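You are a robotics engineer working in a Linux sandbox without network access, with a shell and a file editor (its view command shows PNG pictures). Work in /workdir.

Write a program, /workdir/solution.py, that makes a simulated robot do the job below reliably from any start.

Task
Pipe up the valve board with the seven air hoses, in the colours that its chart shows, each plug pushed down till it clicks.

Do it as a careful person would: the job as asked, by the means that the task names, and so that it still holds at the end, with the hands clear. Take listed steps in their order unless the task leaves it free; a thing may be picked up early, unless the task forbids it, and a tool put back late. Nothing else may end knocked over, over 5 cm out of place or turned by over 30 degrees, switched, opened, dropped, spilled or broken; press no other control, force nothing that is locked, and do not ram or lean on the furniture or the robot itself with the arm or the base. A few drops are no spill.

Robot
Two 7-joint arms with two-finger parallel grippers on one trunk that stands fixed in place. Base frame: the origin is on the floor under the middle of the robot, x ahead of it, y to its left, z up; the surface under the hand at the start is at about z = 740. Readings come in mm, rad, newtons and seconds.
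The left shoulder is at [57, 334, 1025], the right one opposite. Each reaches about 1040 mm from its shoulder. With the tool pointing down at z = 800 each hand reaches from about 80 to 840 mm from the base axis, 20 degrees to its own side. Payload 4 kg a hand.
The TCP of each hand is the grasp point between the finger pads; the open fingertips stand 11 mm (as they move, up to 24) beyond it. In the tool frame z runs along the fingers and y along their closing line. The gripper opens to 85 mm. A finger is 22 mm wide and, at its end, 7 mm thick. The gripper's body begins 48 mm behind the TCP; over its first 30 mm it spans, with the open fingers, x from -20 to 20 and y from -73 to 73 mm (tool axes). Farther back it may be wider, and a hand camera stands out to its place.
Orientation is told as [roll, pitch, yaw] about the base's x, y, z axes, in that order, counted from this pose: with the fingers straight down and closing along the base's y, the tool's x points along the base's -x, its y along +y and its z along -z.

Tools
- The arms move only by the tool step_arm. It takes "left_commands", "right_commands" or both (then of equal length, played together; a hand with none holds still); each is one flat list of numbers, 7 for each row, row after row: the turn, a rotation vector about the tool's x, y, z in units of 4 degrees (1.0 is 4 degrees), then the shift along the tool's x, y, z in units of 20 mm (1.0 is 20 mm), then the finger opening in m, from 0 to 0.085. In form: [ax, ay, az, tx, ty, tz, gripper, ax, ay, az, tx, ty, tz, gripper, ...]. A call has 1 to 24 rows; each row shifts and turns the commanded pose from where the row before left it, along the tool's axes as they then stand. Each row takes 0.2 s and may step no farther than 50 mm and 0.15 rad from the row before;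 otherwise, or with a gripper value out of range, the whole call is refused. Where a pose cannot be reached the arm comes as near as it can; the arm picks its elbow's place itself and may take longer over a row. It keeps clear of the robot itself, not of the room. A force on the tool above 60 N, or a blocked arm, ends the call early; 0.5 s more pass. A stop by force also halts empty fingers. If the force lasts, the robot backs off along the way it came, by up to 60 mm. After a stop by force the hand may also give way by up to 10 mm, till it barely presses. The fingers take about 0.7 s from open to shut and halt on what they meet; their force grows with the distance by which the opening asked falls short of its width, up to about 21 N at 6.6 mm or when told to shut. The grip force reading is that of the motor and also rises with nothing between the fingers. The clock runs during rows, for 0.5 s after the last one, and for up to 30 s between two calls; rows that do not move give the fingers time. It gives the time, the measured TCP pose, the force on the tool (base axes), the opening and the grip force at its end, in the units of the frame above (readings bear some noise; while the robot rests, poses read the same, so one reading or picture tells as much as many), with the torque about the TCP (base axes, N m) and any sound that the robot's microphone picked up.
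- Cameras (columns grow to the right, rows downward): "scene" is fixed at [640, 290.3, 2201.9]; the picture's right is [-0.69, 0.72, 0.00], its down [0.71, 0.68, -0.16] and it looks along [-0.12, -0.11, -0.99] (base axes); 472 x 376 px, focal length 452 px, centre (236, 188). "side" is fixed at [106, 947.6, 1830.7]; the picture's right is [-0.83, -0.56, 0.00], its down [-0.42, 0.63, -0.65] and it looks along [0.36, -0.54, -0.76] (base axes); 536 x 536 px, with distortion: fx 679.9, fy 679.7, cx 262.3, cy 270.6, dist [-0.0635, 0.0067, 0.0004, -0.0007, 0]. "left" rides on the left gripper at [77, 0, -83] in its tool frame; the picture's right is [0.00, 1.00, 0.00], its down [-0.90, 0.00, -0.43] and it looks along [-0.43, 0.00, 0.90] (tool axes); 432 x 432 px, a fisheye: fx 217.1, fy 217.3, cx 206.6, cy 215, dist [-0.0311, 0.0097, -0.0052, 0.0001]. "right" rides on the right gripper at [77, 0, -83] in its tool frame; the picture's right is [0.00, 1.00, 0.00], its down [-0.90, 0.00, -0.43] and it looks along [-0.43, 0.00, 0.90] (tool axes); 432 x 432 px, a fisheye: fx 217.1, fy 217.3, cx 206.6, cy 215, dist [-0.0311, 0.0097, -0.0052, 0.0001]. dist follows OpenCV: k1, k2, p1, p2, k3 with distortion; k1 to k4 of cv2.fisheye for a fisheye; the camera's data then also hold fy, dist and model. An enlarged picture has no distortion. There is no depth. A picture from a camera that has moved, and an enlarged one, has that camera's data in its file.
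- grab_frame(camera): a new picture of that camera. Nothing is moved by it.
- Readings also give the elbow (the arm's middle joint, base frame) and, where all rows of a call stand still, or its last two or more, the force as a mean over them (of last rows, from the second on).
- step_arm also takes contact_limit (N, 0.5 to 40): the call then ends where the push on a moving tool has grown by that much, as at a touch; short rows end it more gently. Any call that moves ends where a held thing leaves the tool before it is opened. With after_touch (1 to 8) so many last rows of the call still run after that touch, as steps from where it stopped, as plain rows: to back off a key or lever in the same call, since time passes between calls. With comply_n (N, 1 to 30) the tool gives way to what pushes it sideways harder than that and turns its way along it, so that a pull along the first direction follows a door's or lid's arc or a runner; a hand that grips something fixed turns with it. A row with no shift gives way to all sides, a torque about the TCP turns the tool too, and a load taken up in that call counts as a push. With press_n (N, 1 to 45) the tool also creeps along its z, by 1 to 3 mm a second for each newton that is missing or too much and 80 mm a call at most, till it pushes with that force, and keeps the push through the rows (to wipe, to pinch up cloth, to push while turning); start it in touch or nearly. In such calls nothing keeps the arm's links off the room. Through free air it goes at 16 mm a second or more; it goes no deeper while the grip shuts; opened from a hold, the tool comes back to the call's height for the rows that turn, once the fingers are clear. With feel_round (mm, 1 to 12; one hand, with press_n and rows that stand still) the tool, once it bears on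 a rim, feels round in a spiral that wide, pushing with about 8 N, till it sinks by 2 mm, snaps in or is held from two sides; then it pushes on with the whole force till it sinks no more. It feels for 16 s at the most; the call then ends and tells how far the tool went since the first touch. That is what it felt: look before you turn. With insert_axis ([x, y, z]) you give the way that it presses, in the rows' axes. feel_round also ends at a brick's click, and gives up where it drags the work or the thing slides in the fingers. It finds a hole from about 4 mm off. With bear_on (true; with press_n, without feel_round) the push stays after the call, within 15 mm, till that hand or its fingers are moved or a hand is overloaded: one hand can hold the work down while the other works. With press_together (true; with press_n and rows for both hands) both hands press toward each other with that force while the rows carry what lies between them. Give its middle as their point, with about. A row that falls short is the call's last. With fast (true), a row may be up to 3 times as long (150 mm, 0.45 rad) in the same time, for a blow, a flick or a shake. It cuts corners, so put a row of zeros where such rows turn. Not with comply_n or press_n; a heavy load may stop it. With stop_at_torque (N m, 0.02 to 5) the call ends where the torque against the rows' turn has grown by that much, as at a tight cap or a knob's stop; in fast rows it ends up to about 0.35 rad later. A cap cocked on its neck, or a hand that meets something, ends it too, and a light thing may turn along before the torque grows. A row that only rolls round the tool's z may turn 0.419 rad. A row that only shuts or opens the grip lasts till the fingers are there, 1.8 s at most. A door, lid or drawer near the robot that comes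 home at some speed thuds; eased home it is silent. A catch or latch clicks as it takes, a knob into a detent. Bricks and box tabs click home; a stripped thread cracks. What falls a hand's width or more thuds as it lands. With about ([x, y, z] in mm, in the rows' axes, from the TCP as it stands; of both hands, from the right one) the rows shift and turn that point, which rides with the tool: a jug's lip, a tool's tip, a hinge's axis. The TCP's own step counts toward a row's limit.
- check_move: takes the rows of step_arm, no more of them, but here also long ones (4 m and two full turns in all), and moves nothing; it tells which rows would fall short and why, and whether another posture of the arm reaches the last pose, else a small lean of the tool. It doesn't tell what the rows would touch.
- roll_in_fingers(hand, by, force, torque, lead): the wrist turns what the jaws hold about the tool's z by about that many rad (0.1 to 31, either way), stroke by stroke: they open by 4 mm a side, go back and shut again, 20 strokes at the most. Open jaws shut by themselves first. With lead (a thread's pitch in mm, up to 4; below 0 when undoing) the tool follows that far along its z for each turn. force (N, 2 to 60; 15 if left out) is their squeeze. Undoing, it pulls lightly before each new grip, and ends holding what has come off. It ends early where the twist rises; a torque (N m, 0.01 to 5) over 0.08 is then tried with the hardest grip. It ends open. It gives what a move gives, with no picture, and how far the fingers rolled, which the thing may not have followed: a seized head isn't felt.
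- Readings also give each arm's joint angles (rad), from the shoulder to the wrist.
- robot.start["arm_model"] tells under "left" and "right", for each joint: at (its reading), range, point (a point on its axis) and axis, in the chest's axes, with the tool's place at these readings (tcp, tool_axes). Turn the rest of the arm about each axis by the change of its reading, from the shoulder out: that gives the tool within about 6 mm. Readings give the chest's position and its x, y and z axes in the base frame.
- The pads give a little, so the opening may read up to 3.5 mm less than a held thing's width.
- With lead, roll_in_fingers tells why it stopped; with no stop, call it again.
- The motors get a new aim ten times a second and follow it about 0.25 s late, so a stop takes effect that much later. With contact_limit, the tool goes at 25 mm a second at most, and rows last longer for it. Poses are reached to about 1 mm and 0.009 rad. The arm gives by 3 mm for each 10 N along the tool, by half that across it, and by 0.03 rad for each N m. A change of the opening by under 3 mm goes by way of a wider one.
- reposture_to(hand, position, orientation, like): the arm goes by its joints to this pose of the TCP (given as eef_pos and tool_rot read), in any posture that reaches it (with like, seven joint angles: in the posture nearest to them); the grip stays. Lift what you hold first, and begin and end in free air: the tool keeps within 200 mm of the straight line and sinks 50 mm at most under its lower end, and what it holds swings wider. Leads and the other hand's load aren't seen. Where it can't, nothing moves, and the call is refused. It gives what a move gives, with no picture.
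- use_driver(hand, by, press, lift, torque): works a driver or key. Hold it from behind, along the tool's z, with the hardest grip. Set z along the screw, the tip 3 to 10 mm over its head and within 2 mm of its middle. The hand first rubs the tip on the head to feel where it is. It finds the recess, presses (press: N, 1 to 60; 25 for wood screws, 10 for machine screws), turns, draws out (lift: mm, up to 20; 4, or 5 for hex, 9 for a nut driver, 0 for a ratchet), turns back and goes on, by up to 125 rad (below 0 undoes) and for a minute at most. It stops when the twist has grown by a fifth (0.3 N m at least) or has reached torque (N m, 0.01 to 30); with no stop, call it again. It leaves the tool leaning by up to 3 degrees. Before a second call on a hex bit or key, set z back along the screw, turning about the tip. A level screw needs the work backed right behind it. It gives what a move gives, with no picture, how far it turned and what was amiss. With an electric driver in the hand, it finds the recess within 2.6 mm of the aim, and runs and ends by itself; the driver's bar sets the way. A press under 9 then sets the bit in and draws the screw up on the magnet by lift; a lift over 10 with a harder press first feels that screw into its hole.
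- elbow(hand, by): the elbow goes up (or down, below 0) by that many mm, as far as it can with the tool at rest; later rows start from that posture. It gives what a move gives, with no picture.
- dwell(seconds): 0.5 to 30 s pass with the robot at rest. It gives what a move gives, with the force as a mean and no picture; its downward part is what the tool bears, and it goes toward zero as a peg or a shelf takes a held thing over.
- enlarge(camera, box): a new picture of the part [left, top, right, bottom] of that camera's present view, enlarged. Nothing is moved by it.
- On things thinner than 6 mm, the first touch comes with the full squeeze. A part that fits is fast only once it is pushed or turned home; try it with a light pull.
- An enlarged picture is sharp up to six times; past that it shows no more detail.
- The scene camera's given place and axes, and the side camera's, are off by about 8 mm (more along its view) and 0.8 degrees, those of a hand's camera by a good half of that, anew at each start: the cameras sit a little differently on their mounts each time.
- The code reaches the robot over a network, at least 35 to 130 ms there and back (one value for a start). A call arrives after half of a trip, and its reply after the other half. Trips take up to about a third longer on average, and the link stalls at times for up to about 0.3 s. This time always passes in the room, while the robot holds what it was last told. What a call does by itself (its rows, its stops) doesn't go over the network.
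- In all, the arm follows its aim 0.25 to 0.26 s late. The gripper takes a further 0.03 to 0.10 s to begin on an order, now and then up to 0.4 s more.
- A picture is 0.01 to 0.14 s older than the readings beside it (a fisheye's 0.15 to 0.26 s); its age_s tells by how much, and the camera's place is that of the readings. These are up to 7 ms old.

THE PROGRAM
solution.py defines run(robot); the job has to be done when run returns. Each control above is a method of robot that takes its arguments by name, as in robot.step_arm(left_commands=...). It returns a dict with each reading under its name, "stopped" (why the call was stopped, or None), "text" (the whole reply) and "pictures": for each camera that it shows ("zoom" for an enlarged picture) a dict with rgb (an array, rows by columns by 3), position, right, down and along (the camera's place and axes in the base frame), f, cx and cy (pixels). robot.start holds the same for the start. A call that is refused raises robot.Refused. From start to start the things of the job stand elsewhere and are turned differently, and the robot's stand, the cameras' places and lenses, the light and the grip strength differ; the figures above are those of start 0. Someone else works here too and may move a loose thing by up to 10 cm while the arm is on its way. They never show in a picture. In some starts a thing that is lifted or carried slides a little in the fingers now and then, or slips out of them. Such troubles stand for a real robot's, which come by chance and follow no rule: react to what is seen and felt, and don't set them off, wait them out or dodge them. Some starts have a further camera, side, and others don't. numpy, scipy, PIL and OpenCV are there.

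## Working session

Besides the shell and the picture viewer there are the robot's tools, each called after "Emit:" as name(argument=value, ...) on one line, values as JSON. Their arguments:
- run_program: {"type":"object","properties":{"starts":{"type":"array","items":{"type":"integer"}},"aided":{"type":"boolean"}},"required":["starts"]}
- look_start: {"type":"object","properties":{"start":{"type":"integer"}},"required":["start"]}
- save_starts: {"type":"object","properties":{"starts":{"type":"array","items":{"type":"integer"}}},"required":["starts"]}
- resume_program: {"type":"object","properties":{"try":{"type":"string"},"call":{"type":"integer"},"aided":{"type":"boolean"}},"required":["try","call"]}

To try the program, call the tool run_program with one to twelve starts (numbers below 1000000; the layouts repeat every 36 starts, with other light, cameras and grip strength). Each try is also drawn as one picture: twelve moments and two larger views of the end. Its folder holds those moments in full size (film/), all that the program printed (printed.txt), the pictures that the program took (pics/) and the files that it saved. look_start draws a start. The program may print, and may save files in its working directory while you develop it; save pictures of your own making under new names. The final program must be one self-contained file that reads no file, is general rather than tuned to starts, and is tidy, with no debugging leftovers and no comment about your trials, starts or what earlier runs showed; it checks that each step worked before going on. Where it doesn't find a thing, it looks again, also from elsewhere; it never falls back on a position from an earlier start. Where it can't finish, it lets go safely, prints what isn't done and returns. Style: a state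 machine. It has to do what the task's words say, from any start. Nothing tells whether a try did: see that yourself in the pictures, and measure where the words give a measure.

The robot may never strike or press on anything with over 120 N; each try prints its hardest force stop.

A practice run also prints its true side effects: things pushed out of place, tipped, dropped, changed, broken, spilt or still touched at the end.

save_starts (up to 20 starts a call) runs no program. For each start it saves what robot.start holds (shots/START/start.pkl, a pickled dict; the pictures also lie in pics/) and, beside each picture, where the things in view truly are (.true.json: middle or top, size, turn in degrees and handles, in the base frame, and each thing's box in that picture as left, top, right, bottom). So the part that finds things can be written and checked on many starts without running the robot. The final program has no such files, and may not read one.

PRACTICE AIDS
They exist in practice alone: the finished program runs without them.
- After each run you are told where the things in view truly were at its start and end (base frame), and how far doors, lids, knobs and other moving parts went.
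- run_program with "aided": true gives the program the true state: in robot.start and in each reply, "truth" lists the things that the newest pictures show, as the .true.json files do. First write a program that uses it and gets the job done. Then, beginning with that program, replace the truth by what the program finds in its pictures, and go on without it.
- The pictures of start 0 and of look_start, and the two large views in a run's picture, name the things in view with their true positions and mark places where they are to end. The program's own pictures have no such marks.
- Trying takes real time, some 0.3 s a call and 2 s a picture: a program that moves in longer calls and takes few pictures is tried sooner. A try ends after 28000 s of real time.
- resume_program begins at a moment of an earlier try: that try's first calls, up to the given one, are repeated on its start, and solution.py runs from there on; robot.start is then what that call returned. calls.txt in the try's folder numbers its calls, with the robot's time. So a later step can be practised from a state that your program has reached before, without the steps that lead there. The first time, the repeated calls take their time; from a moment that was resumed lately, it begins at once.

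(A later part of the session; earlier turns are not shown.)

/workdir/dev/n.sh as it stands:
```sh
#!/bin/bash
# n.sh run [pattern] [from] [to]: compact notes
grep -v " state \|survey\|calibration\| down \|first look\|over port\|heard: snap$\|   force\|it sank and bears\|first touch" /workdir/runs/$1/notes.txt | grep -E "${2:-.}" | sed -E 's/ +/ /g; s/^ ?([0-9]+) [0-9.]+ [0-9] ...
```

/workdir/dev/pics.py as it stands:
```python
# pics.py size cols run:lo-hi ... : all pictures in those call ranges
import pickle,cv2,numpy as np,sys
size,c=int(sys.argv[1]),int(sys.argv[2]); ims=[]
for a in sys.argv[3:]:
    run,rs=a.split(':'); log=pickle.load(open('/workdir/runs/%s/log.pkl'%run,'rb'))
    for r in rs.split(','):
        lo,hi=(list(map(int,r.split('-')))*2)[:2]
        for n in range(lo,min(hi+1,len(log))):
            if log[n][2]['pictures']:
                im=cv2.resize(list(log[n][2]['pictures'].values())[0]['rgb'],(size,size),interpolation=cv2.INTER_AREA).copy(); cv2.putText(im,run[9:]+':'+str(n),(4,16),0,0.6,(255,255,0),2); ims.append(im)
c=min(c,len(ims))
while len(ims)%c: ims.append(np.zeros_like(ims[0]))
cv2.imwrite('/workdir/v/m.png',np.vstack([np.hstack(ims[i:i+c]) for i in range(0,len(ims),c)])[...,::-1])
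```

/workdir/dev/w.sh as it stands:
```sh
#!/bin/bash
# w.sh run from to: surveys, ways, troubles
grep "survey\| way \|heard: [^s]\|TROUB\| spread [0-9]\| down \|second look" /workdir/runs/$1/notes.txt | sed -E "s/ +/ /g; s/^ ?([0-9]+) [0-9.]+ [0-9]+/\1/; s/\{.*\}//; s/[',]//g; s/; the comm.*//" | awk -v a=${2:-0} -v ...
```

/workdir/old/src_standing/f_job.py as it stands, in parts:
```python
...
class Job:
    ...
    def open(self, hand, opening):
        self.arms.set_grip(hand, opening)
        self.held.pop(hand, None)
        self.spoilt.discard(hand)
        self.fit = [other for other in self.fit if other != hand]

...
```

View /workdir/v/m.png

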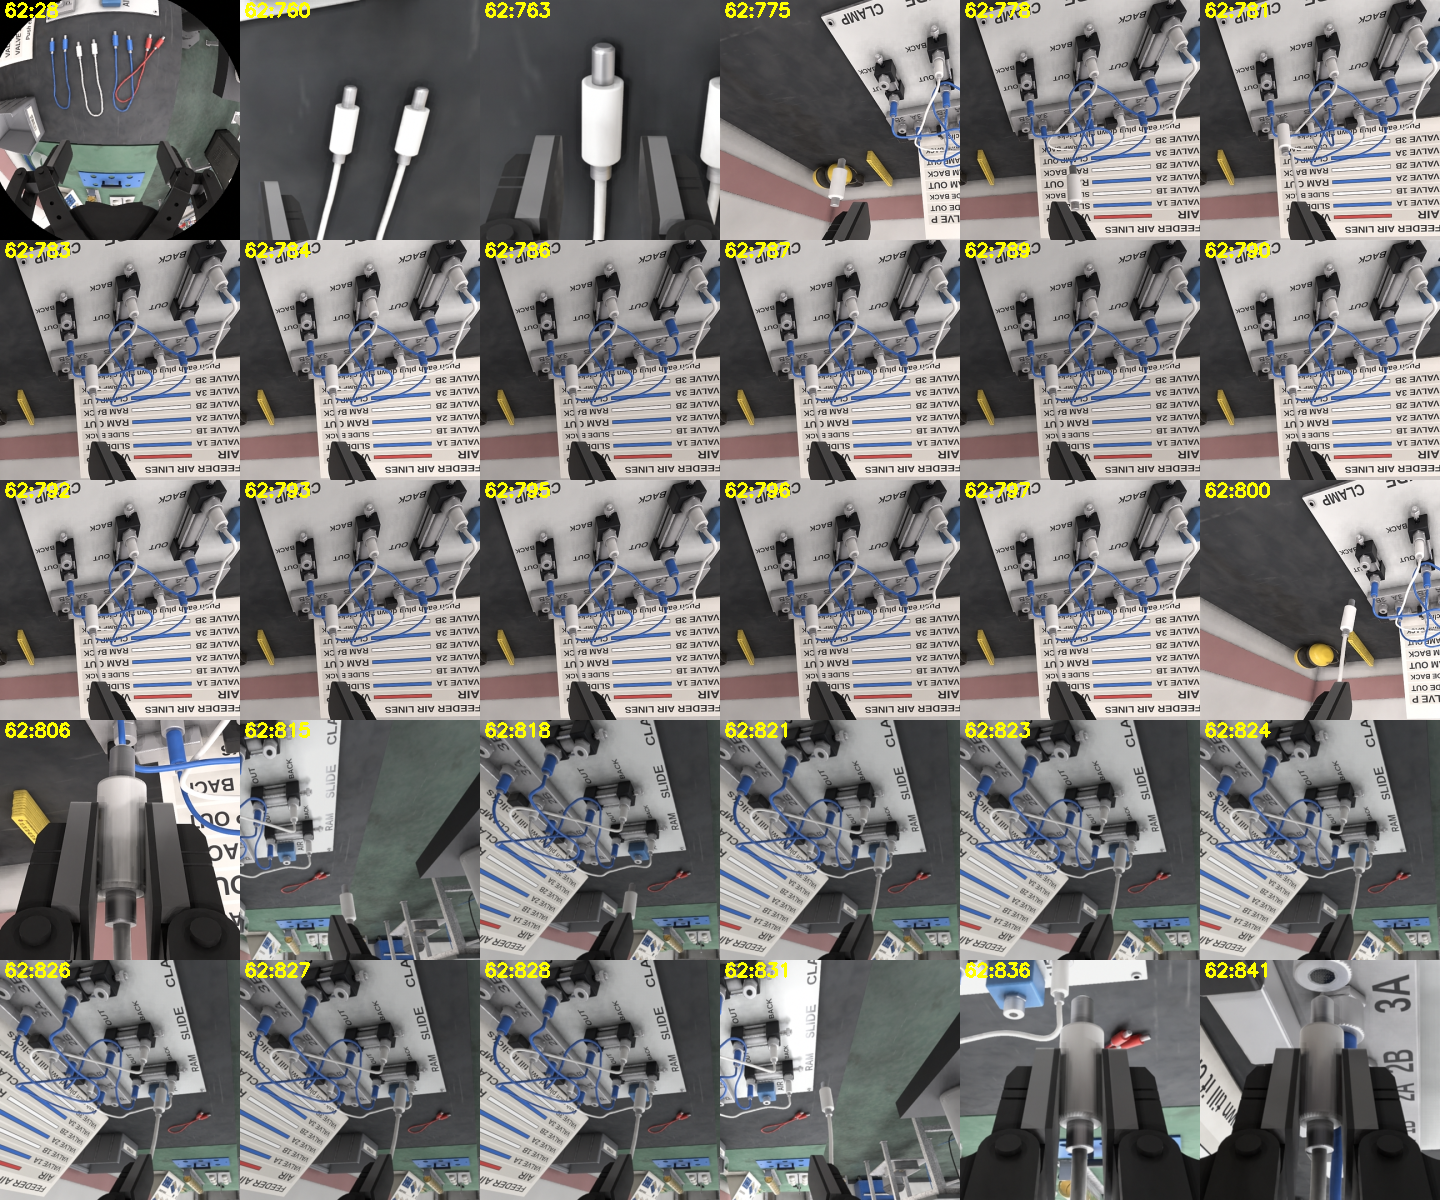

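```bash
cd /workdir; python3 dev/pics.py 300 4 033_start62:669-672,697-700,724-727,741-744
```

```text
(no output)
```

View /workdir/v/m.png

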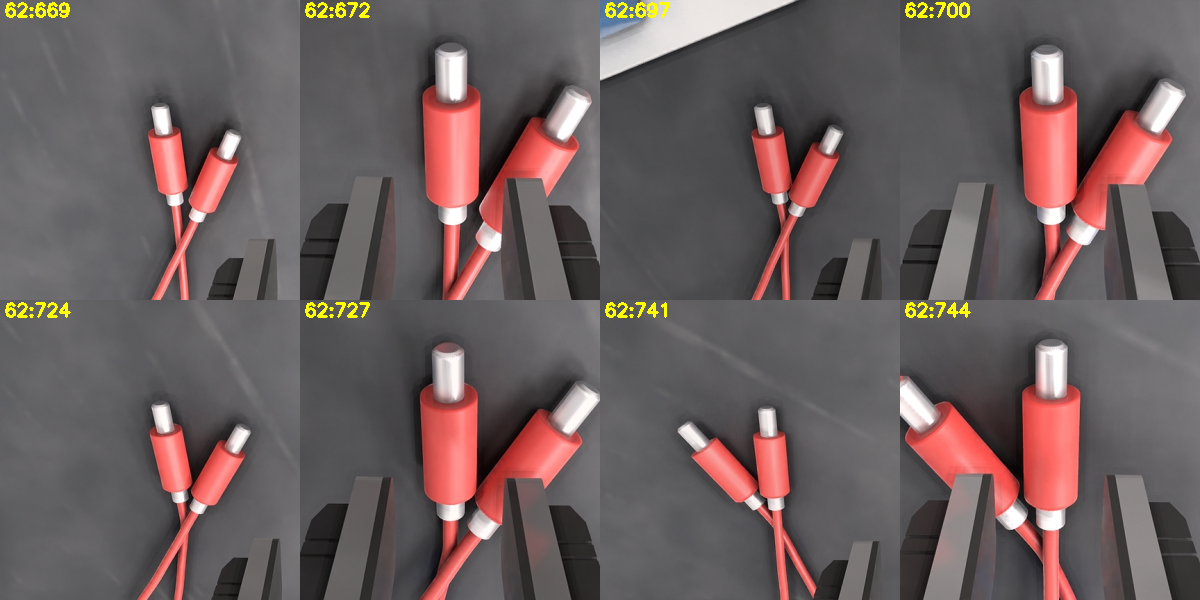

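```bash
cd /workdir; W=110 dev/w.sh 033_start49 100 330 | grep -v "survey left" | head -20; echo; W=130 dev/n.sh 033_start56 'SLIDE BACK|TROUB|in hand' 330 470 | head -40; for s in 50 51; do echo; grep -B2 -A7 "TROUB" runs/033_start$s/notes.txt | sed -E "s/ +/ /g; s/; the comm.*//" | cut -c1-130; done; grep -c SLID runs/033*/notes.txt | tr '\n' ' ' | sed 's/runs.033_start//g; s/.notes.txt//g'; grep -h " SLID " runs/03[23]*/notes.txt | cut -c1-120
```

```text
146 survey right  [(white 2 ) (white 2 OUOU) (blue 2 OUOU)]
146 way -33 2B <white [ 416. -198. 746.5] az100 dip-0 s0.87> right 0.0
152 second look <white [ 416.6 -198.9 746.5] az104 dip1 s0.98>
155 down [ 420.1 -212.5 764.8 0. 0. -75.5] [ 0.9 -0.9 0.6 0.1 0. -0.1] [ 0.1 0.4 -0.8] False
157 refused right [ 423.1 -307.3 1410.3 0. 55. -145. ] it found no way there; nothing moved
273 way 0 1B <white [609.5 296.7 746.5] az-90 dip0 s0.94> left 0.0
279 second look <white [608.9 296.6 748.7] az-92 dip-5 s0.85>
283 down [609.4 311. 766.7 0. 0. 88. ] [-1.1 0.9 -0.7 0. -0.1 0.1] [ 0.8 0.9 -0.7] False

340 in hand left expected <white [ 8.7 0. 33.3] az-0 dip-58 sl32 s0.00>
340 in hand left taken <white [ 8.6 0. 33.1] az0 dip-59 sl31 s0.73>
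345 in hand left <white [ 8.8 -0. 33. ] az0 dip-58 sl32 s0.70>
356 cylinder SLIDE BACK 6 26
360 in hand right <white [ 9.1 0. 34.5] az0 dip-61 sl29 s0.70>
363 entered SLIDE BACK [-0.2 0.8 14.7] [-2. -0.3 1.1] True
364 felt SLIDE BACK [-2.8 -0.2 8.8]
367 in hand right <white [ 9.1 -0. 34.6] az0 dip-61 sl29 s0.72>
371 entered SLIDE BACK [-0.3 0.2 14.1] [-0.7 -0.4 0.6] True
372 felt SLIDE BACK [-7.9 0.5 5.9]
375 in hand right <white [ 6.9 0.3 34.1] az0 dip-67 sl23 s0.62>
379 entered SLIDE BACK [ 0.4 -0.5 13.7] [-0.8 0.3 -0.3] True
380 felt SLIDE BACK [ 5.5 -1.1 1.7]
381 pushed SLIDE BACK 0 [ 8.7 -0.7 0.2] [ 2.7 0.5 -0.5]
383 pushed SLIDE BACK 7 [ 4.6 -2.6 1.6] [ 2. -1.7 1.4]
385 pushed SLIDE BACK -7 [ 4.1 -0.4 0.9] [1.1 0.2 0.4]
385 TROUBLE the plug does not click into SLIDE BACK
386 cylinder SLIDE BACK -24 26
390 in hand right <white [ 8. 0. 33.9] az0 dip-63 sl27 s0.61>
393 entered SLIDE BACK [-0.9 -1. 12.8] [-0.1 0.5 0.4] True
394 felt SLIDE BACK [ 4.3 -1.6 1. ]
395 pushed SLIDE BACK 0 [ 6.5 -2.5 -0.3] [ 1.2 -0.8 0.2]
397 pushed SLIDE BACK 7 [ 4.6 -1.3 0.6] [ 1.3 -1.4 0.8]
399 pushed SLIDE BACK -7 [ 3. -2.7 -0.1] [ 2.6 -0.8 1. ]
399 TROUBLE the plug does not click into SLIDE BACK
400 cylinder SLIDE BACK 36 26
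404 in hand right SLID <white [ 4.5 0. 32.4] az0 dip-73 sl17 s0.64>
407 entered SLIDE BACK [-0.4 0.7 16.5] [-0.2 -0.5 0.7] True
408 felt SLIDE BACK [-4.9 -2.8 10.2]
411 in hand right <white [ 4. 0.1 32.5] az0 dip-75 sl15 s0.52>
415 entered SLIDE BACK [ 1.2 0.3 13.7] [0.8 0.8 0.7] True
416 felt SLIDE BACK [8.6 5.6 9.1]
419 in hand right <white [ 7.3 0.5 30.7] az0 dip-60 sl30 s0.51>
423 entered SLIDE BACK [-0.3 1.2 11.6] [-1. 0.5 0.1] True
424 felt SLIDE BACK [-7. 0.5 3.6]
424 TROUBLE the plug does not find SLIDE BACK
425 cylinder SLIDE BACK 6 26
429 in hand right SLID <white [ 9.1 0.3 29.5] az0 dip-51 sl39 s0.57>
432 entered SLIDE BACK [ 1.2 -0.3 11.3] [-0.9 -0.4 -0.3] True
433 felt SLIDE BACK [0.9 0. 7.7]

282 427.5 491 state change_places
283 432.1 500 STOP stopped in row 21 (right hand): the held thing left the tool
283 432.1 500 TROUBLE a hand was stopped on its way: stopped in row 21 (right hand): the held thing left the tool
283 432.1 500 state recover
285 434.8 502 state decide
285 434.8 502 state hang
288 442.6 511 state take
301 455.0 534 motion 2343
304 457.0 539 motion 2109
307 459.0 544 motion 2088

442 668.9 860 line 3A right -280 -10 [-114.9 96.4 190. ]
443 672.0 866 STOP stopped in row 12 (right hand): the held thing left the tool
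443 672.0 866 TROUBLE a hand was stopped on its way: stopped in row 12 (right hand): the held thing left the tool
443 672.0 866 state recover
445 674.5 872 state decide
445 674.5 872 state hang
448 688.3 891 state take
461 708.4 924 motion 21
465 712.4 932 expected <blue [485. -30. 945.] az-180 dip90 s0.00>
465 712.4 932 taker sees <blue [466.1 -46.6 937.9] az-17 dip86 s0.63>
41:7 49:7 50:8 51:8 53:8 56:38 59:7 60:7 62:8 63:7 67:7 68:7 404 654.9  806 in hand right SLID <white [ 4.5  0.  32.4] az0 dip-73 sl17 s0.64>
429 711.4  893 in hand right SLID <white [ 9.1  0.3 29.5] az0 dip-51 sl39 s0.57>
```

```bash
cd /workdir; W=110 dev/w.sh 033_start49 330 800 | grep -v "survey left\|second\|refus" | grep -B3 -A1 TROUB | head -20; python3 dev/pics.py 240 6 033_start56:350-367,386-390,400-404,425-429,436-440 033_start49:520-580
```

```text
695 survey right  [(blue 1 ) (blue 1 )]
696 way 342 3A <blue [ 409.7 -326.7 746.5] az-10 dip0 s0.47> right 0.5
696 spread 167.26 [ 330.5 -299.4 767.4 10. 0. -210.3] [70. 0. 0.]
702 TROUBLE the hose was missed
707 survey right  [(blue 1 ) (blue 1 )]
710 way 337 3A <blue [ 410.6 -327.5 746.5] az-20 dip0 s0.43> right 0.48
721 down [ 399. -323.8 766.2 0. 0. -199.3] [ 0.7 -0.9 10.3 -0.1 0. 0. ] [ 0. -0.4 0.5] True
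721 TROUBLE a finger has come down on something
727 survey right  [(blue 1 ) (blue 1 )]
--
742 survey right  [(blue 2 ) (white 1 )]
742 way 44 3A <blue [ 457.1 -318.5 746.5] az-20 dip0 s0.72> right 0.13
753 down [ 443.9 -314.5 766.9 0. 0. -202.3] [-0.7 0. 5.4 0.1 -0.2 0.2] [-0.6 0.6 -0.2] True
753 TROUBLE a finger has come down on something
759 survey right  [(blue 2 )]
```

View /workdir/v/m.png

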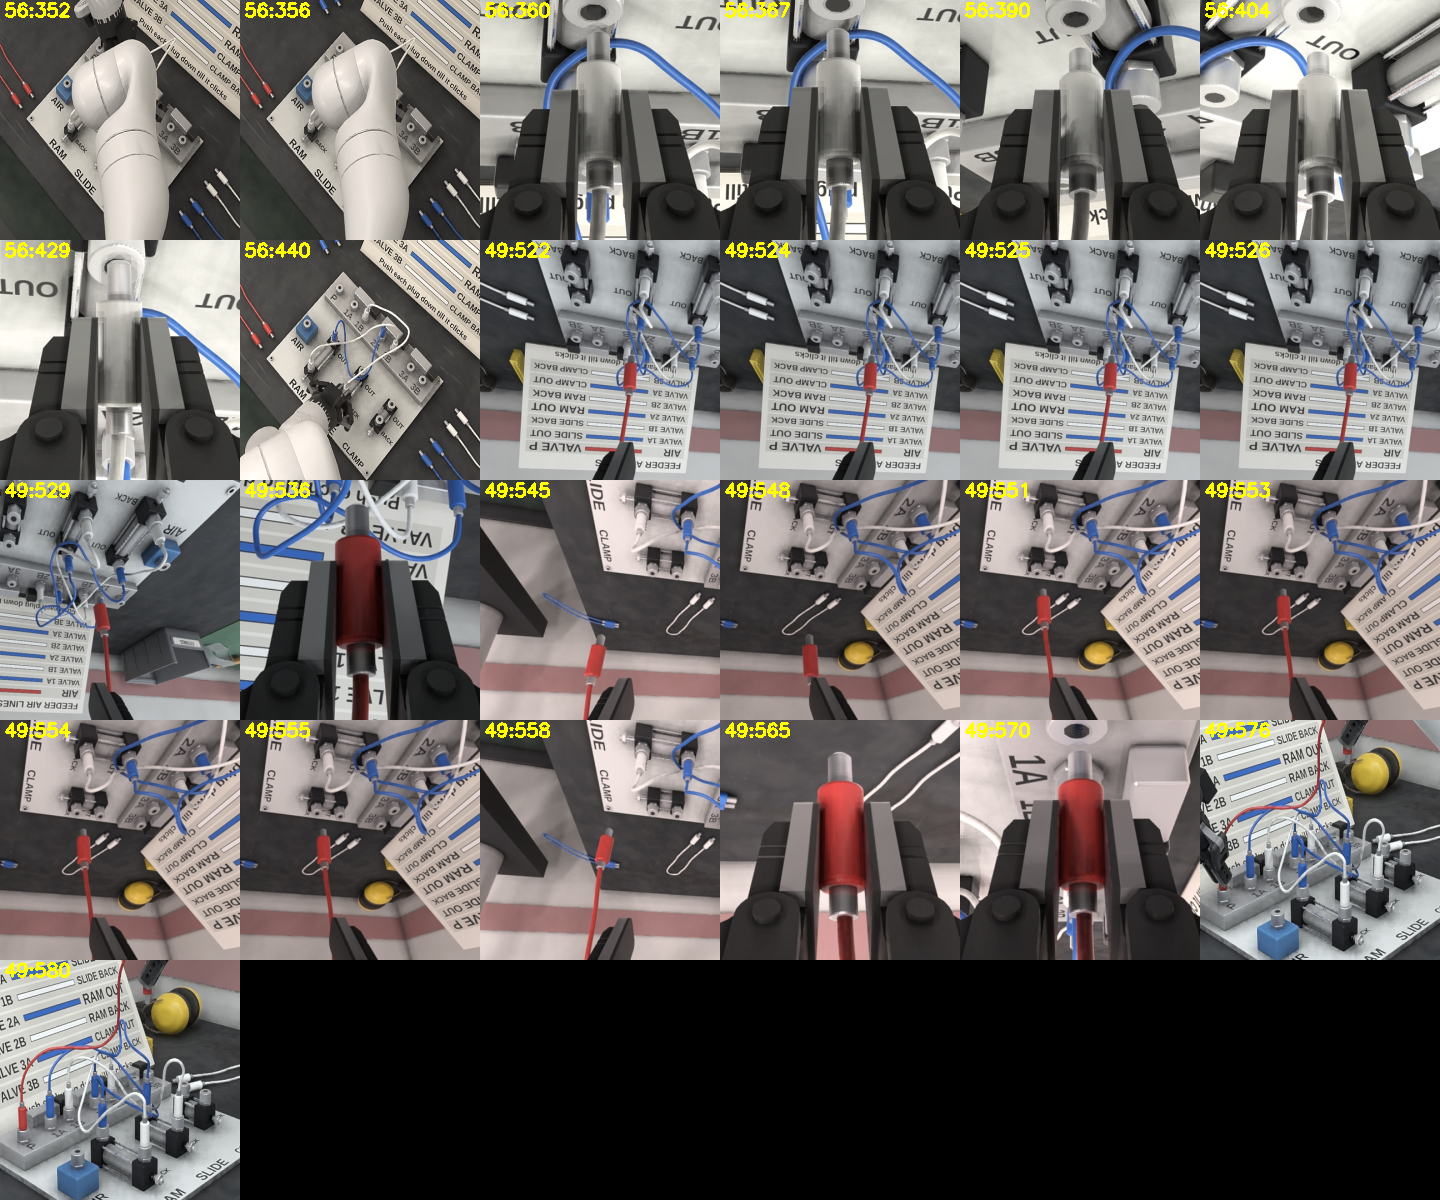

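```bash
cd /workdir; python3 - <<'E'
import pickle,re
log=pickle.load(open('/workdir/runs/033_start56/log.pkl','rb'))
for n in list(range(358,384))+list(range(430,436)):
    name,k,r=log[n]
    if name=='step_arm': print(n,r['right_eef_pos'],r['right_wrist_force'],r['right_wrist_torque'],r['right_opening'],r['right_gripper_force'],'|',' '.join(l for l in r['text'].split('\n') if 'first touch' in l)[:170])
E
python3 dev/pics.py 432 3 033_start56:345-345,360-360,375-375
```

```text
358 [433.5, 41.1, 852.5] [0.0, -0.1, 0.6] [-0.03, 0.03, -0.02] 12.5 37.5 | 
361 [431.5, 38.4, 849.0] [-0.1, -0.1, -0.4] [0.0, 0.02, -0.04] 12.5 37.6 | 
362 [431.3, 40.2, 849.4] [-0.1, -0.7, -0.3] [0.02, 0.01, 0.01] 12.5 37.8 | 
363 [431.4, 40.0, 847.7] [-2.0, -0.3, 1.1] [0.0, 0.0, -0.01] 12.5 38.1 | 
364 [428.3, 39.2, 841.6] [-0.2, 0.6, 0.3] [0.0, 0.0, 0.04] 12.5 37.0 | the right tool went since the first touch: [-3.3, -1.1, -5.6]
365 [428.4, 39.1, 858.9] [-0.3, -0.5, -1.4] [-0.02, -0.02, 0.0] 12.5 37.8 | 
368 [432.4, 39.6, 847.4] [-0.5, -0.5, 0.0] [-0.02, -0.01, 0.04] 12.5 38.2 | 
369 [431.3, 38.7, 849.9] [0.6, -0.2, -0.6] [0.01, 0.0, 0.01] 12.5 37.8 | 
370 [431.0, 38.7, 848.6] [-0.6, 0.9, 0.1] [0.06, 0.0, -0.04] 12.5 37.9 | 
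371 [431.1, 39.5, 847.0] [-0.7, -0.4, 0.6] [0.03, 0.02, -0.05] 12.5 37.7 | 
372 [423.1, 40.5, 838.7] [-1.5, -9.0, 9.8] [-0.4, -0.11, -0.09] 12.7 37.6 | the right tool went since the first touch: [-8.1, 0.9, -7.9]
373 [423.2, 45.6, 854.0] [-0.9, 0.4, 0.2] [-0.01, -0.03, 0.01] 12.7 38.0 | 
376 [431.1, 44.3, 845.4] [0.5, -0.7, 2.0] [0.04, -0.05, 0.02] 12.3 37.8 | 
377 [430.8, 40.1, 847.7] [-0.7, 0.8, 0.4] [0.01, 0.02, -0.02] 12.3 37.9 | 
378 [431.6, 38.9, 849.8] [-0.3, -0.2, -0.9] [0.05, 0.0, 0.02] 12.3 38.1 | 
379 [431.8, 38.8, 846.6] [-0.8, 0.3, -0.3] [0.01, 0.0, -0.04] 12.3 37.4 | 
380 [436.7, 38.3, 834.6] [0.0, -0.3, 0.7] [0.0, 0.02, -0.03] 12.3 38.0 | the right tool went since the first touch: [4.9, -0.7, -11.6]
381 [439.4, 38.2, 832.9] [2.7, 0.5, -0.5] [0.02, -0.14, 0.0] 12.3 37.7 | 
382 [440.7, 37.7, 835.3] [2.6, -0.6, 2.9] [-0.07, -0.18, 0.01] 12.3 38.2 | 
383 [440.3, 37.4, 835.3] [2.0, -1.7, 1.4] [0.03, -0.1, -0.01] 12.3 37.8 | 
430 [428.6, 39.0, 842.1] [1.0, 0.3, -0.2] [0.01, 0.04, 0.01] 12.5 37.8 | 
431 [428.5, 38.6, 843.1] [-0.6, -0.9, -0.5] [0.0, -0.02, 0.04] 12.5 38.0 | 
432 [429.5, 38.7, 838.3] [-0.9, -0.4, -0.3] [0.02, -0.03, 0.0] 12.5 37.8 | 
433 [429.2, 39.3, 834.7] [-0.1, -0.9, 1.0] [-0.02, -0.09, -0.01] 12.5 37.5 | the right tool went since the first touch: [0.2, 0.4, -2.0]
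434 [429.7, 39.4, 833.0] [-1.1, -0.2, 0.1] [-0.06, -0.08, -0.06] 12.5 37.2 | 
435 [433.3, 39.8, 834.8] [-3.2, -1.4, -0.9] [-0.06, -0.04, -0.01] 12.5 37.8 | 
```

View /workdir/v/m.png

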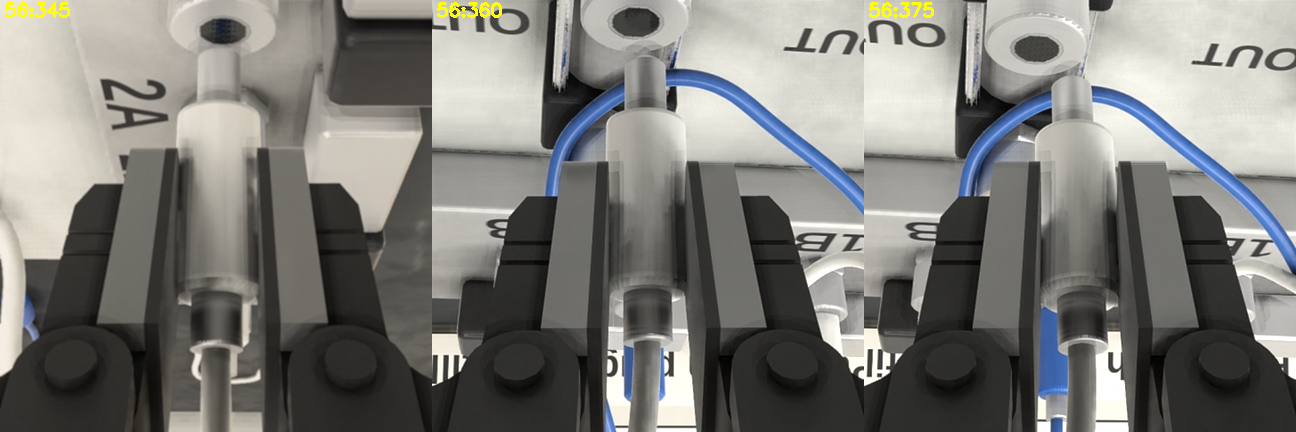

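```bash
cd /workdir; cat > dev/i1.py <<'E'
import re,glob,sys,numpy as np
np.set_printoptions(precision=1,suppress=True,linewidth=200)
rows=[]
def P(l):
    m=re.search(r'<(\w+) \[(.*?)\].*?sl(-?\d+) s([\d.]+)',l); v=np.array(m.group(2).split(),float); return np.r_[v[0],v[2],float(m.group(3)),float(m.group(4))],m.group(1)
for f in sorted(sum((glob.glob('/workdir/runs/%s*/notes.txt'%r) for r in sys.argv[1:]),[])):
    E={};T={};L=None;seen=set()
    for l in open(f):
        m=re.search(r'in hand (\w+) +(expected|taken|SLID|)',l)
        if m:
            h=m.group(1); p,c=P(l)
            if m.group(2)=='expected': E[h]=p
            elif m.group(2)=='taken': T[h]=p
            else: L=(h,p,c)
        m=re.search(r'(entered|felt) (.*?) \[(.*?)\]',l)
        if m and (m.group(1),m.group(2)) not in seen:
            seen.add((m.group(1),m.group(2))); v=np.array(m.group(3).split(),float)
            if m.group(1)=='entered': rows.append([f.split('/')[-2],m.group(2),L[2],E[L[0]],T[L[0]],L[1],v,None])
            else: rows[-1][-1]=v
z=np.array([r[6][2] for r in rows]); print(len(rows),'entered z hist',np.histogram(z,[0,5,7,8,9,10,11,12,13,14,20])[0])
for c in('blue','white','red'):
    R=[r for r in rows if r[2]==c]; d=np.array([(r[4]-r[3])[:3] for r in R]); e=np.array([(r[5]-r[4])[:3] for r in R])
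    print(c,'taken-exp',d.mean(0),d.std(0),'later-taken',e.mean(0),e.std(0),np.abs(e).max(0),'min score',min(r[4][3] for r in R),min(r[5][3] for r in R))
for r in rows:
    if r[6][2]>12.2 or r[7] is not None and np.hypot(*r[7][:2])>3 or np.hypot(*(r[5]-r[4])[:2])>2: print(r[0][4:],r[1],r[2][0],r[3][:3],r[4][:3],r[5][:3],'ent',r[6],'felt',r[7])
E
python3 dev/i1.py 032 033
```

```text
276 entered z hist [ 0 17 74 42 40 56 39  6  1  1]
blue taken-exp [ 0.1 -0.2  0.3] [0.4 0.3 1. ] later-taken [ 0.1 -0.1  0.2] [0.3 0.2 1.1] [1.4 0.8 4. ] min score 0.67 0.52
white taken-exp [ 0.1 -0.1  0. ] [0.6 0.5 1.8] later-taken [ 0.4 -0.2  1.2] [0.6 0.3 2.1] [2.  1.8 7. ] min score 0.6 0.61
red taken-exp [ 0.2 -0.2  0.6] [0.4 0.3 1.1] later-taken [ 0.1 -0.2  0.3] [0.2 0.1 0.9] [0.6 0.4 2. ] min score 0.69 0.68
start0 RAM BACK w [ 8.8 32.3 32. ] [ 9.  32.2 32. ] [ 8.6 32.1 31. ] ent [ 0.9 -0.7 11.2] felt [-3.  -1.2  4.5]
start2 AIR r [ 8.1 32.7 32. ] [ 7.5 32.6 30. ] [ 7.8 32.4 30. ] ent [-0.4 -0.6  8.8] felt [-3.2 -1.8  5.5]
start25 RAM BACK w [ 8.7 33.5 32. ] [ 8.1 32.9 31. ] [ 8.3 32.8 31. ] ent [ 0.7 -0.  10.5] felt [-3.3  0.4  3.9]
start25 CLAMP OUT b [ 7.8 33.2 32. ] [ 8.  33.7 32. ] [ 7.6 33.7 31. ] ent [-0.5  0.1 11.6] felt [-4.9  1.1  3.8]
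start7 RAM OUT b [ 8.3 33.1 32. ] [ 8.1 33.9 30. ] [ 8.3 33.9 31. ] ent [-0.1 -0.2 12.1] felt [-4.  -0.1  4.7]
start7 SLIDE BACK w [ 8.3 33.3 32. ] [ 8.  33.3 31. ] [ 8.9 32.9 33. ] ent [-0.3 -0.2  9.6] felt [-3.6  0.2  3.5]
start51 SLIDE BACK w [ 8.2 33.2 32. ] [ 7.6 33.3 30. ] [ 9.6 34.4 34. ] ent [ 0.3  0.2 12. ] felt [0.8 0.2 5.6]
start53 SLIDE BACK w [ 7.6 33.5 32. ] [ 7.6 32.8 32. ] [ 9.1 31.  31. ] ent [ 1.8  0.3 10.3] felt [2.7 1.  3.7]
start53 CLAMP OUT b [ 8.1 32.5 32. ] [ 9.  33.2 33. ] [ 9.  33.2 33. ] ent [-0.5  0.1 10.9] felt [-3.9  0.1  3.6]
start56 SLIDE BACK w [ 8.8 32.4 32. ] [ 8.8 34.4 28. ] [ 9.1 34.5 29. ] ent [-0.2  0.8 14.7] felt [-2.8 -0.2  8.8]
start56 CLAMP OUT b [ 8.9 33.4 32. ] [ 6.8 32.3 27. ] [ 6.6 32.6 27. ] ent [ 0.  -0.3 13.2] felt [-4.8  0.   6.9]
start67 RAM BACK w [ 9.3 33.  32. ] [11.1 30.6 32. ] [11.  30.5 31. ] ent [ 0.4 -0.2 12.9] felt [-0.9 -0.4  6.5]
start67 CLAMP OUT b [ 8.1 32.4 32. ] [ 8.5 32.  32. ] [ 9.3 31.8 35. ] ent [ 0.7 -0.3 11.1] felt [ 3.2 -0.2  2.9]
```

```bash
cd /workdir; python3 - <<'E'
import pickle,re,numpy as np
for run,n in(('033_start50',283),('033_start51',443)):
    log=pickle.load(open('/workdir/runs/%s/log.pkl'%run,'rb'))
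    for m in (n-1,n,n+1):
        name,k,r=log[m]
        if name!='step_arm': continue
        print(run,m,len(k.get('right_commands',[]))//7,'d=%.0f'%np.linalg.norm(np.subtract(r['left_eef_pos'],r['right_eef_pos'])),*[(r[h+'_eef_pos'],r[h+'_wrist_force'],r[h+'_opening']) for h in('left','right')])
E
ls runs/033_start50/film; grep -c "left the tool" runs/*/notes.txt | grep -v ":0"; ls runs | wc -l; grep -B1 " state change_places" runs/033_start50/notes.txt | head -0; grep " way " runs/033_start50/notes.txt | sed -E 's/ +/ /g' | cut -c1-60 | head -4
```

```text
033_start50 282 2 d=352 ([487.0, 15.7, 1357.3], [-0.3, 0.7, 0.3], 13.0) ([476.9, 32.3, 1005.5], [0.3, -0.2, -0.5], 12.7)
033_start50 283 24 d=248 ([551.4, 138.5, 1229.8], [0.4, 0.2, -0.8], 13.0) ([412.9, -46.8, 1139.6], [0.3, -0.3, -0.3], 0.0)
033_start50 284 1 d=248 ([550.7, 138.6, 1230.6], [0.5, 0.4, 0.1], 13.0) ([412.9, -46.8, 1139.1], [0.3, -0.7, 0.1], 45.2)
033_start51 442 2 d=276 ([434.4, -14.2, 1273.1], [-0.3, 0.4, -1.1], 12.9) ([462.6, -56.0, 1001.3], [0.2, 0.4, -1.0], 12.6)
033_start51 443 14 d=250 ([500.0, 24.5, 1188.6], [1.9, 0.5, -2.6], 12.9) ([621.4, -87.1, 1000.3], [0.2, -1.0, -1.5], 0.2)
033_start51 444 1 d=251 ([497.9, 24.9, 1190.6], [-0.7, -1.2, -0.2], 12.9) ([619.7, -85.5, 1001.0], [-0.5, -0.4, -0.6], 44.8)
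00_0s.png
01_51s.png
02_85s.png
03_143s.png
04_207s.png
05_289s.png
06_405s.png
07_562s.png
08_741s.png
09_917s.png
10_1071s.png
11_1214s.png
runs/024_start5/notes.txt:2
runs/029_start28/notes.txt:1
runs/033_start50/notes.txt:2
runs/033_start51/notes.txt:2
90
 30 64.1 48 way -40 2A <blue [550.7 351. 746.5] az-80 dip0 s
141 220.5 243 way 0 2B <white [ 485.2 -198.6 746.5] az110 di
241 380.1 428 way 0 1B <white [582.2 333. 746.5] az-80 dip0 
387 577.2 698 way 0 1A <blue [667.7 328.5 746.5] az-80 dip0 
```

```bash
cd /workdir && ls && wc -l src/*.py && cat build.sh && cat dev/hooks.py
```

```text
__pycache__
build.sh
dev
old
pics
py
runs
shots
solution.py
src
start0
v
  193 src/a_geometry.py
   78 src/b_board.py
   60 src/c_hanging.py
   75 src/c_held.py
  201 src/c_plugs.py
  104 src/c_runs.py
  240 src/d_arms.py
  185 src/e_plan.py
  554 src/f_job.py
 1690 total
#!/bin/bash
# build.sh [run_dir call]  -> development build, optionally resuming the job state saved at that call
cd /workdir; cat src/[a-y]_*.py dev/hooks.py > solution.py
if [ -n "$1" ]; then python3 - "$1" "$2" <<'P'
import sys,pickle,base64,numpy as np
d='/workdir/runs/'+sys.argv[1]; S=[s for s in pickle.load(open(d+'/states.pkl','rb')) if s[0]==int(sys.argv[2])][0]
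st=pickle.load(open(d+'/log.pkl','rb'))[0][2]; st={k:v for k,v in st.items() if k!='truth'}
st['pictures']={k:{**v,'rgb':np.zeros((432,432,0),np.uint8)} for k,v in st['pictures'].items() if k in('left','right','scene')}
t=open('solution.py').read().replace('#RESUME','RESUME=%r'%base64.b64encode(pickle.dumps((S[1],S[2],st)))); open('solution.py','w').write(t); print('resume at',S[1])
P
fi
[ -n "$3" ] && cat dev/$3.py >> solution.py
python3 -m py_compile solution.py && wc -l solution.py


import pickle as _pk, time as _tm, traceback as _tb
np.set_printoptions(linewidth=200,suppress=True,precision=1)
class Logged:
    def __init__(s,robot):
        s._r=robot; s.start=robot.start; s.Refused=robot.Refused; s.log=[('start',{},robot.start)]; s.t0=_tm.time(); s.f=open('notes.txt','w'); s.clock=0; s.truth=None; s.npic=0
    def __getattr__(s,name):
        def f(**k):
            r=getattr(s._r,name)(**k); s.log.append((name,k,r)); s.clock=r.get('clock',s.clock); s.truth=r.get('truth',s.truth)
            for l in r['text'].split('\n'):
                if 'heard' in l or 'out of reach' in l or 'first touch' in l: s.write('   >>',l[:260])
            if r['stopped'] and 'as much as was asked' not in r['stopped']: s.write('   STOP',r['stopped'][:200])
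            for h in HANDS:
                if h+'_wrist_force' in r and length(r[h+'_wrist_force'])>6: s.write('   force',h,r[h+'_wrist_force'])
            return r
        return f
    def write(s,*w): print('%3d %5.1f %4.0f'%(len(s.log)-1,s.clock,_tm.time()-s.t0),*w,file=s.f,flush=True)
    def save(s): _pk.dump(s.log,open('log.pkl','wb'))
Plug.__repr__=lambda p:'<%s %s az%.0f dip%.0f sl%.0f s%.2f%s>'%(p.colour,p.nose,azimuth(p.axis),p.dip,p.slant,p.score,'') if length(p.nose)<100 else '<%s %s az%.0f dip%.0f s%.2f%s>'%(p.colour,p.nose,azimuth(p.axis),p.dip,p.score,'')
def _note(self,*w):
    R=self.robot; extra=[]
    if w[0]=='peek':
        p=SCENE or R._r.start['pictures'].get('scene')
        if p:
            d=(self.board.to_base([-70,0,820])-p['position'])@np.column_stack([p[k] for k in('right','down','along')]); u,v=(np.array([p['cx'],p['cy']])+p['f']*d[:2]/d[2]).astype(int).tolist()
            R.enlarge(camera='scene',box=[u-80,v-80,u+80,v+80])
        return
    if w[0] in('in hand','second look','taker sees') and R.truth:
        p=w[-1]; h=w[1] if w[0]=='in hand' else None
        if h: p=p.from_tool(self.arms.measured(h))
        T=[t for t in R.truth if t['name']==p.colour+' hose plug']
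        if T:
            t=min(T,key=lambda t:length(t['centre']-p.at(-11.5))); d=t['centre']-p.at(-11.5)
            if h: d=d@tool_axes(self.arms.measured(h)[3:])
            if length(d)<40: extra=['| T-e',d,'tilt %d/%d'%(t['tilt'],round(90-p.dip))]
    R.write(*[round(x,2) if isinstance(x,float) else x for x in w],*extra)
    if w[0]=='state': R.states.append((len(R.log)-1,w[1],_pk.dumps(_enc(self))))
Job.note=_note
Arms.note=lambda s,*w:s.robot.write(*w)
def _enc(o):
    if isinstance(o,(Job,Arms,Planner,Board,Plug)):
        return {'__c':type(o).__name__,'d':{k:_enc(v) for k,v in o.__dict__.items() if k not in('robot','mate','reading','linkage','view','hose') and not callable(v) and not (isinstance(o,Planner) and k in('arms','board'))}}
    if isinstance(o,dict): return {k:_enc(v) for k,v in o.items()}
    if isinstance(o,(list,tuple)): return type(o)(_enc(v) for v in o)
    return o
def _dec(o):
    if isinstance(o,dict) and '__c' in o:
        x=object.__new__(globals()[o['__c']]); x.mate=None; x.curl=0; x.__dict__.update({k:_dec(v) for k,v in o['d'].items()}); return x
    if isinstance(o,dict): return {k:_dec(v) for k,v in o.items()}
    if isinstance(o,(list,tuple)): return type(o)(_dec(v) for v in o)
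    return o
RESUME=SCENE=None
#RESUME
def run(robot):
    robot=Logged(robot); robot.states=[]
    try:
        if RESUME:
            import base64
            name,blob,start=_pk.loads(base64.b64decode(RESUME)); globals()['SCENE']=start['pictures'].get('scene'); real=robot.start; robot.start=start; job=Job(robot)
            old=_dec(_pk.loads(blob)); job.arms.__dict__.update(old.arms.__dict__); old.arms=job.arms
            job.planner=Planner(job.arms,old.board,old.seated); job.planner.__dict__.update(old.planner.__dict__); old.planner=job.planner; job.planner.seated=old.seated
            job.__dict__.update(old.__dict__); job.arms.reading=real if 'left_eef_pos' in real else robot.dwell(seconds=0.5)
            first=[getattr(job,name)]; dec=job.decide
            def decide(): return first.pop() if first else dec()
            job.decide=decide; job.run()
        else: Job(robot).run()
    except SystemExit: pass
    except Exception: robot.write(_tb.format_exc()); print('CRASH',_tb.format_exc()[-300:])
    finally: robot.save(); _pk.dump(robot.states,open('states.pkl','wb'))
```

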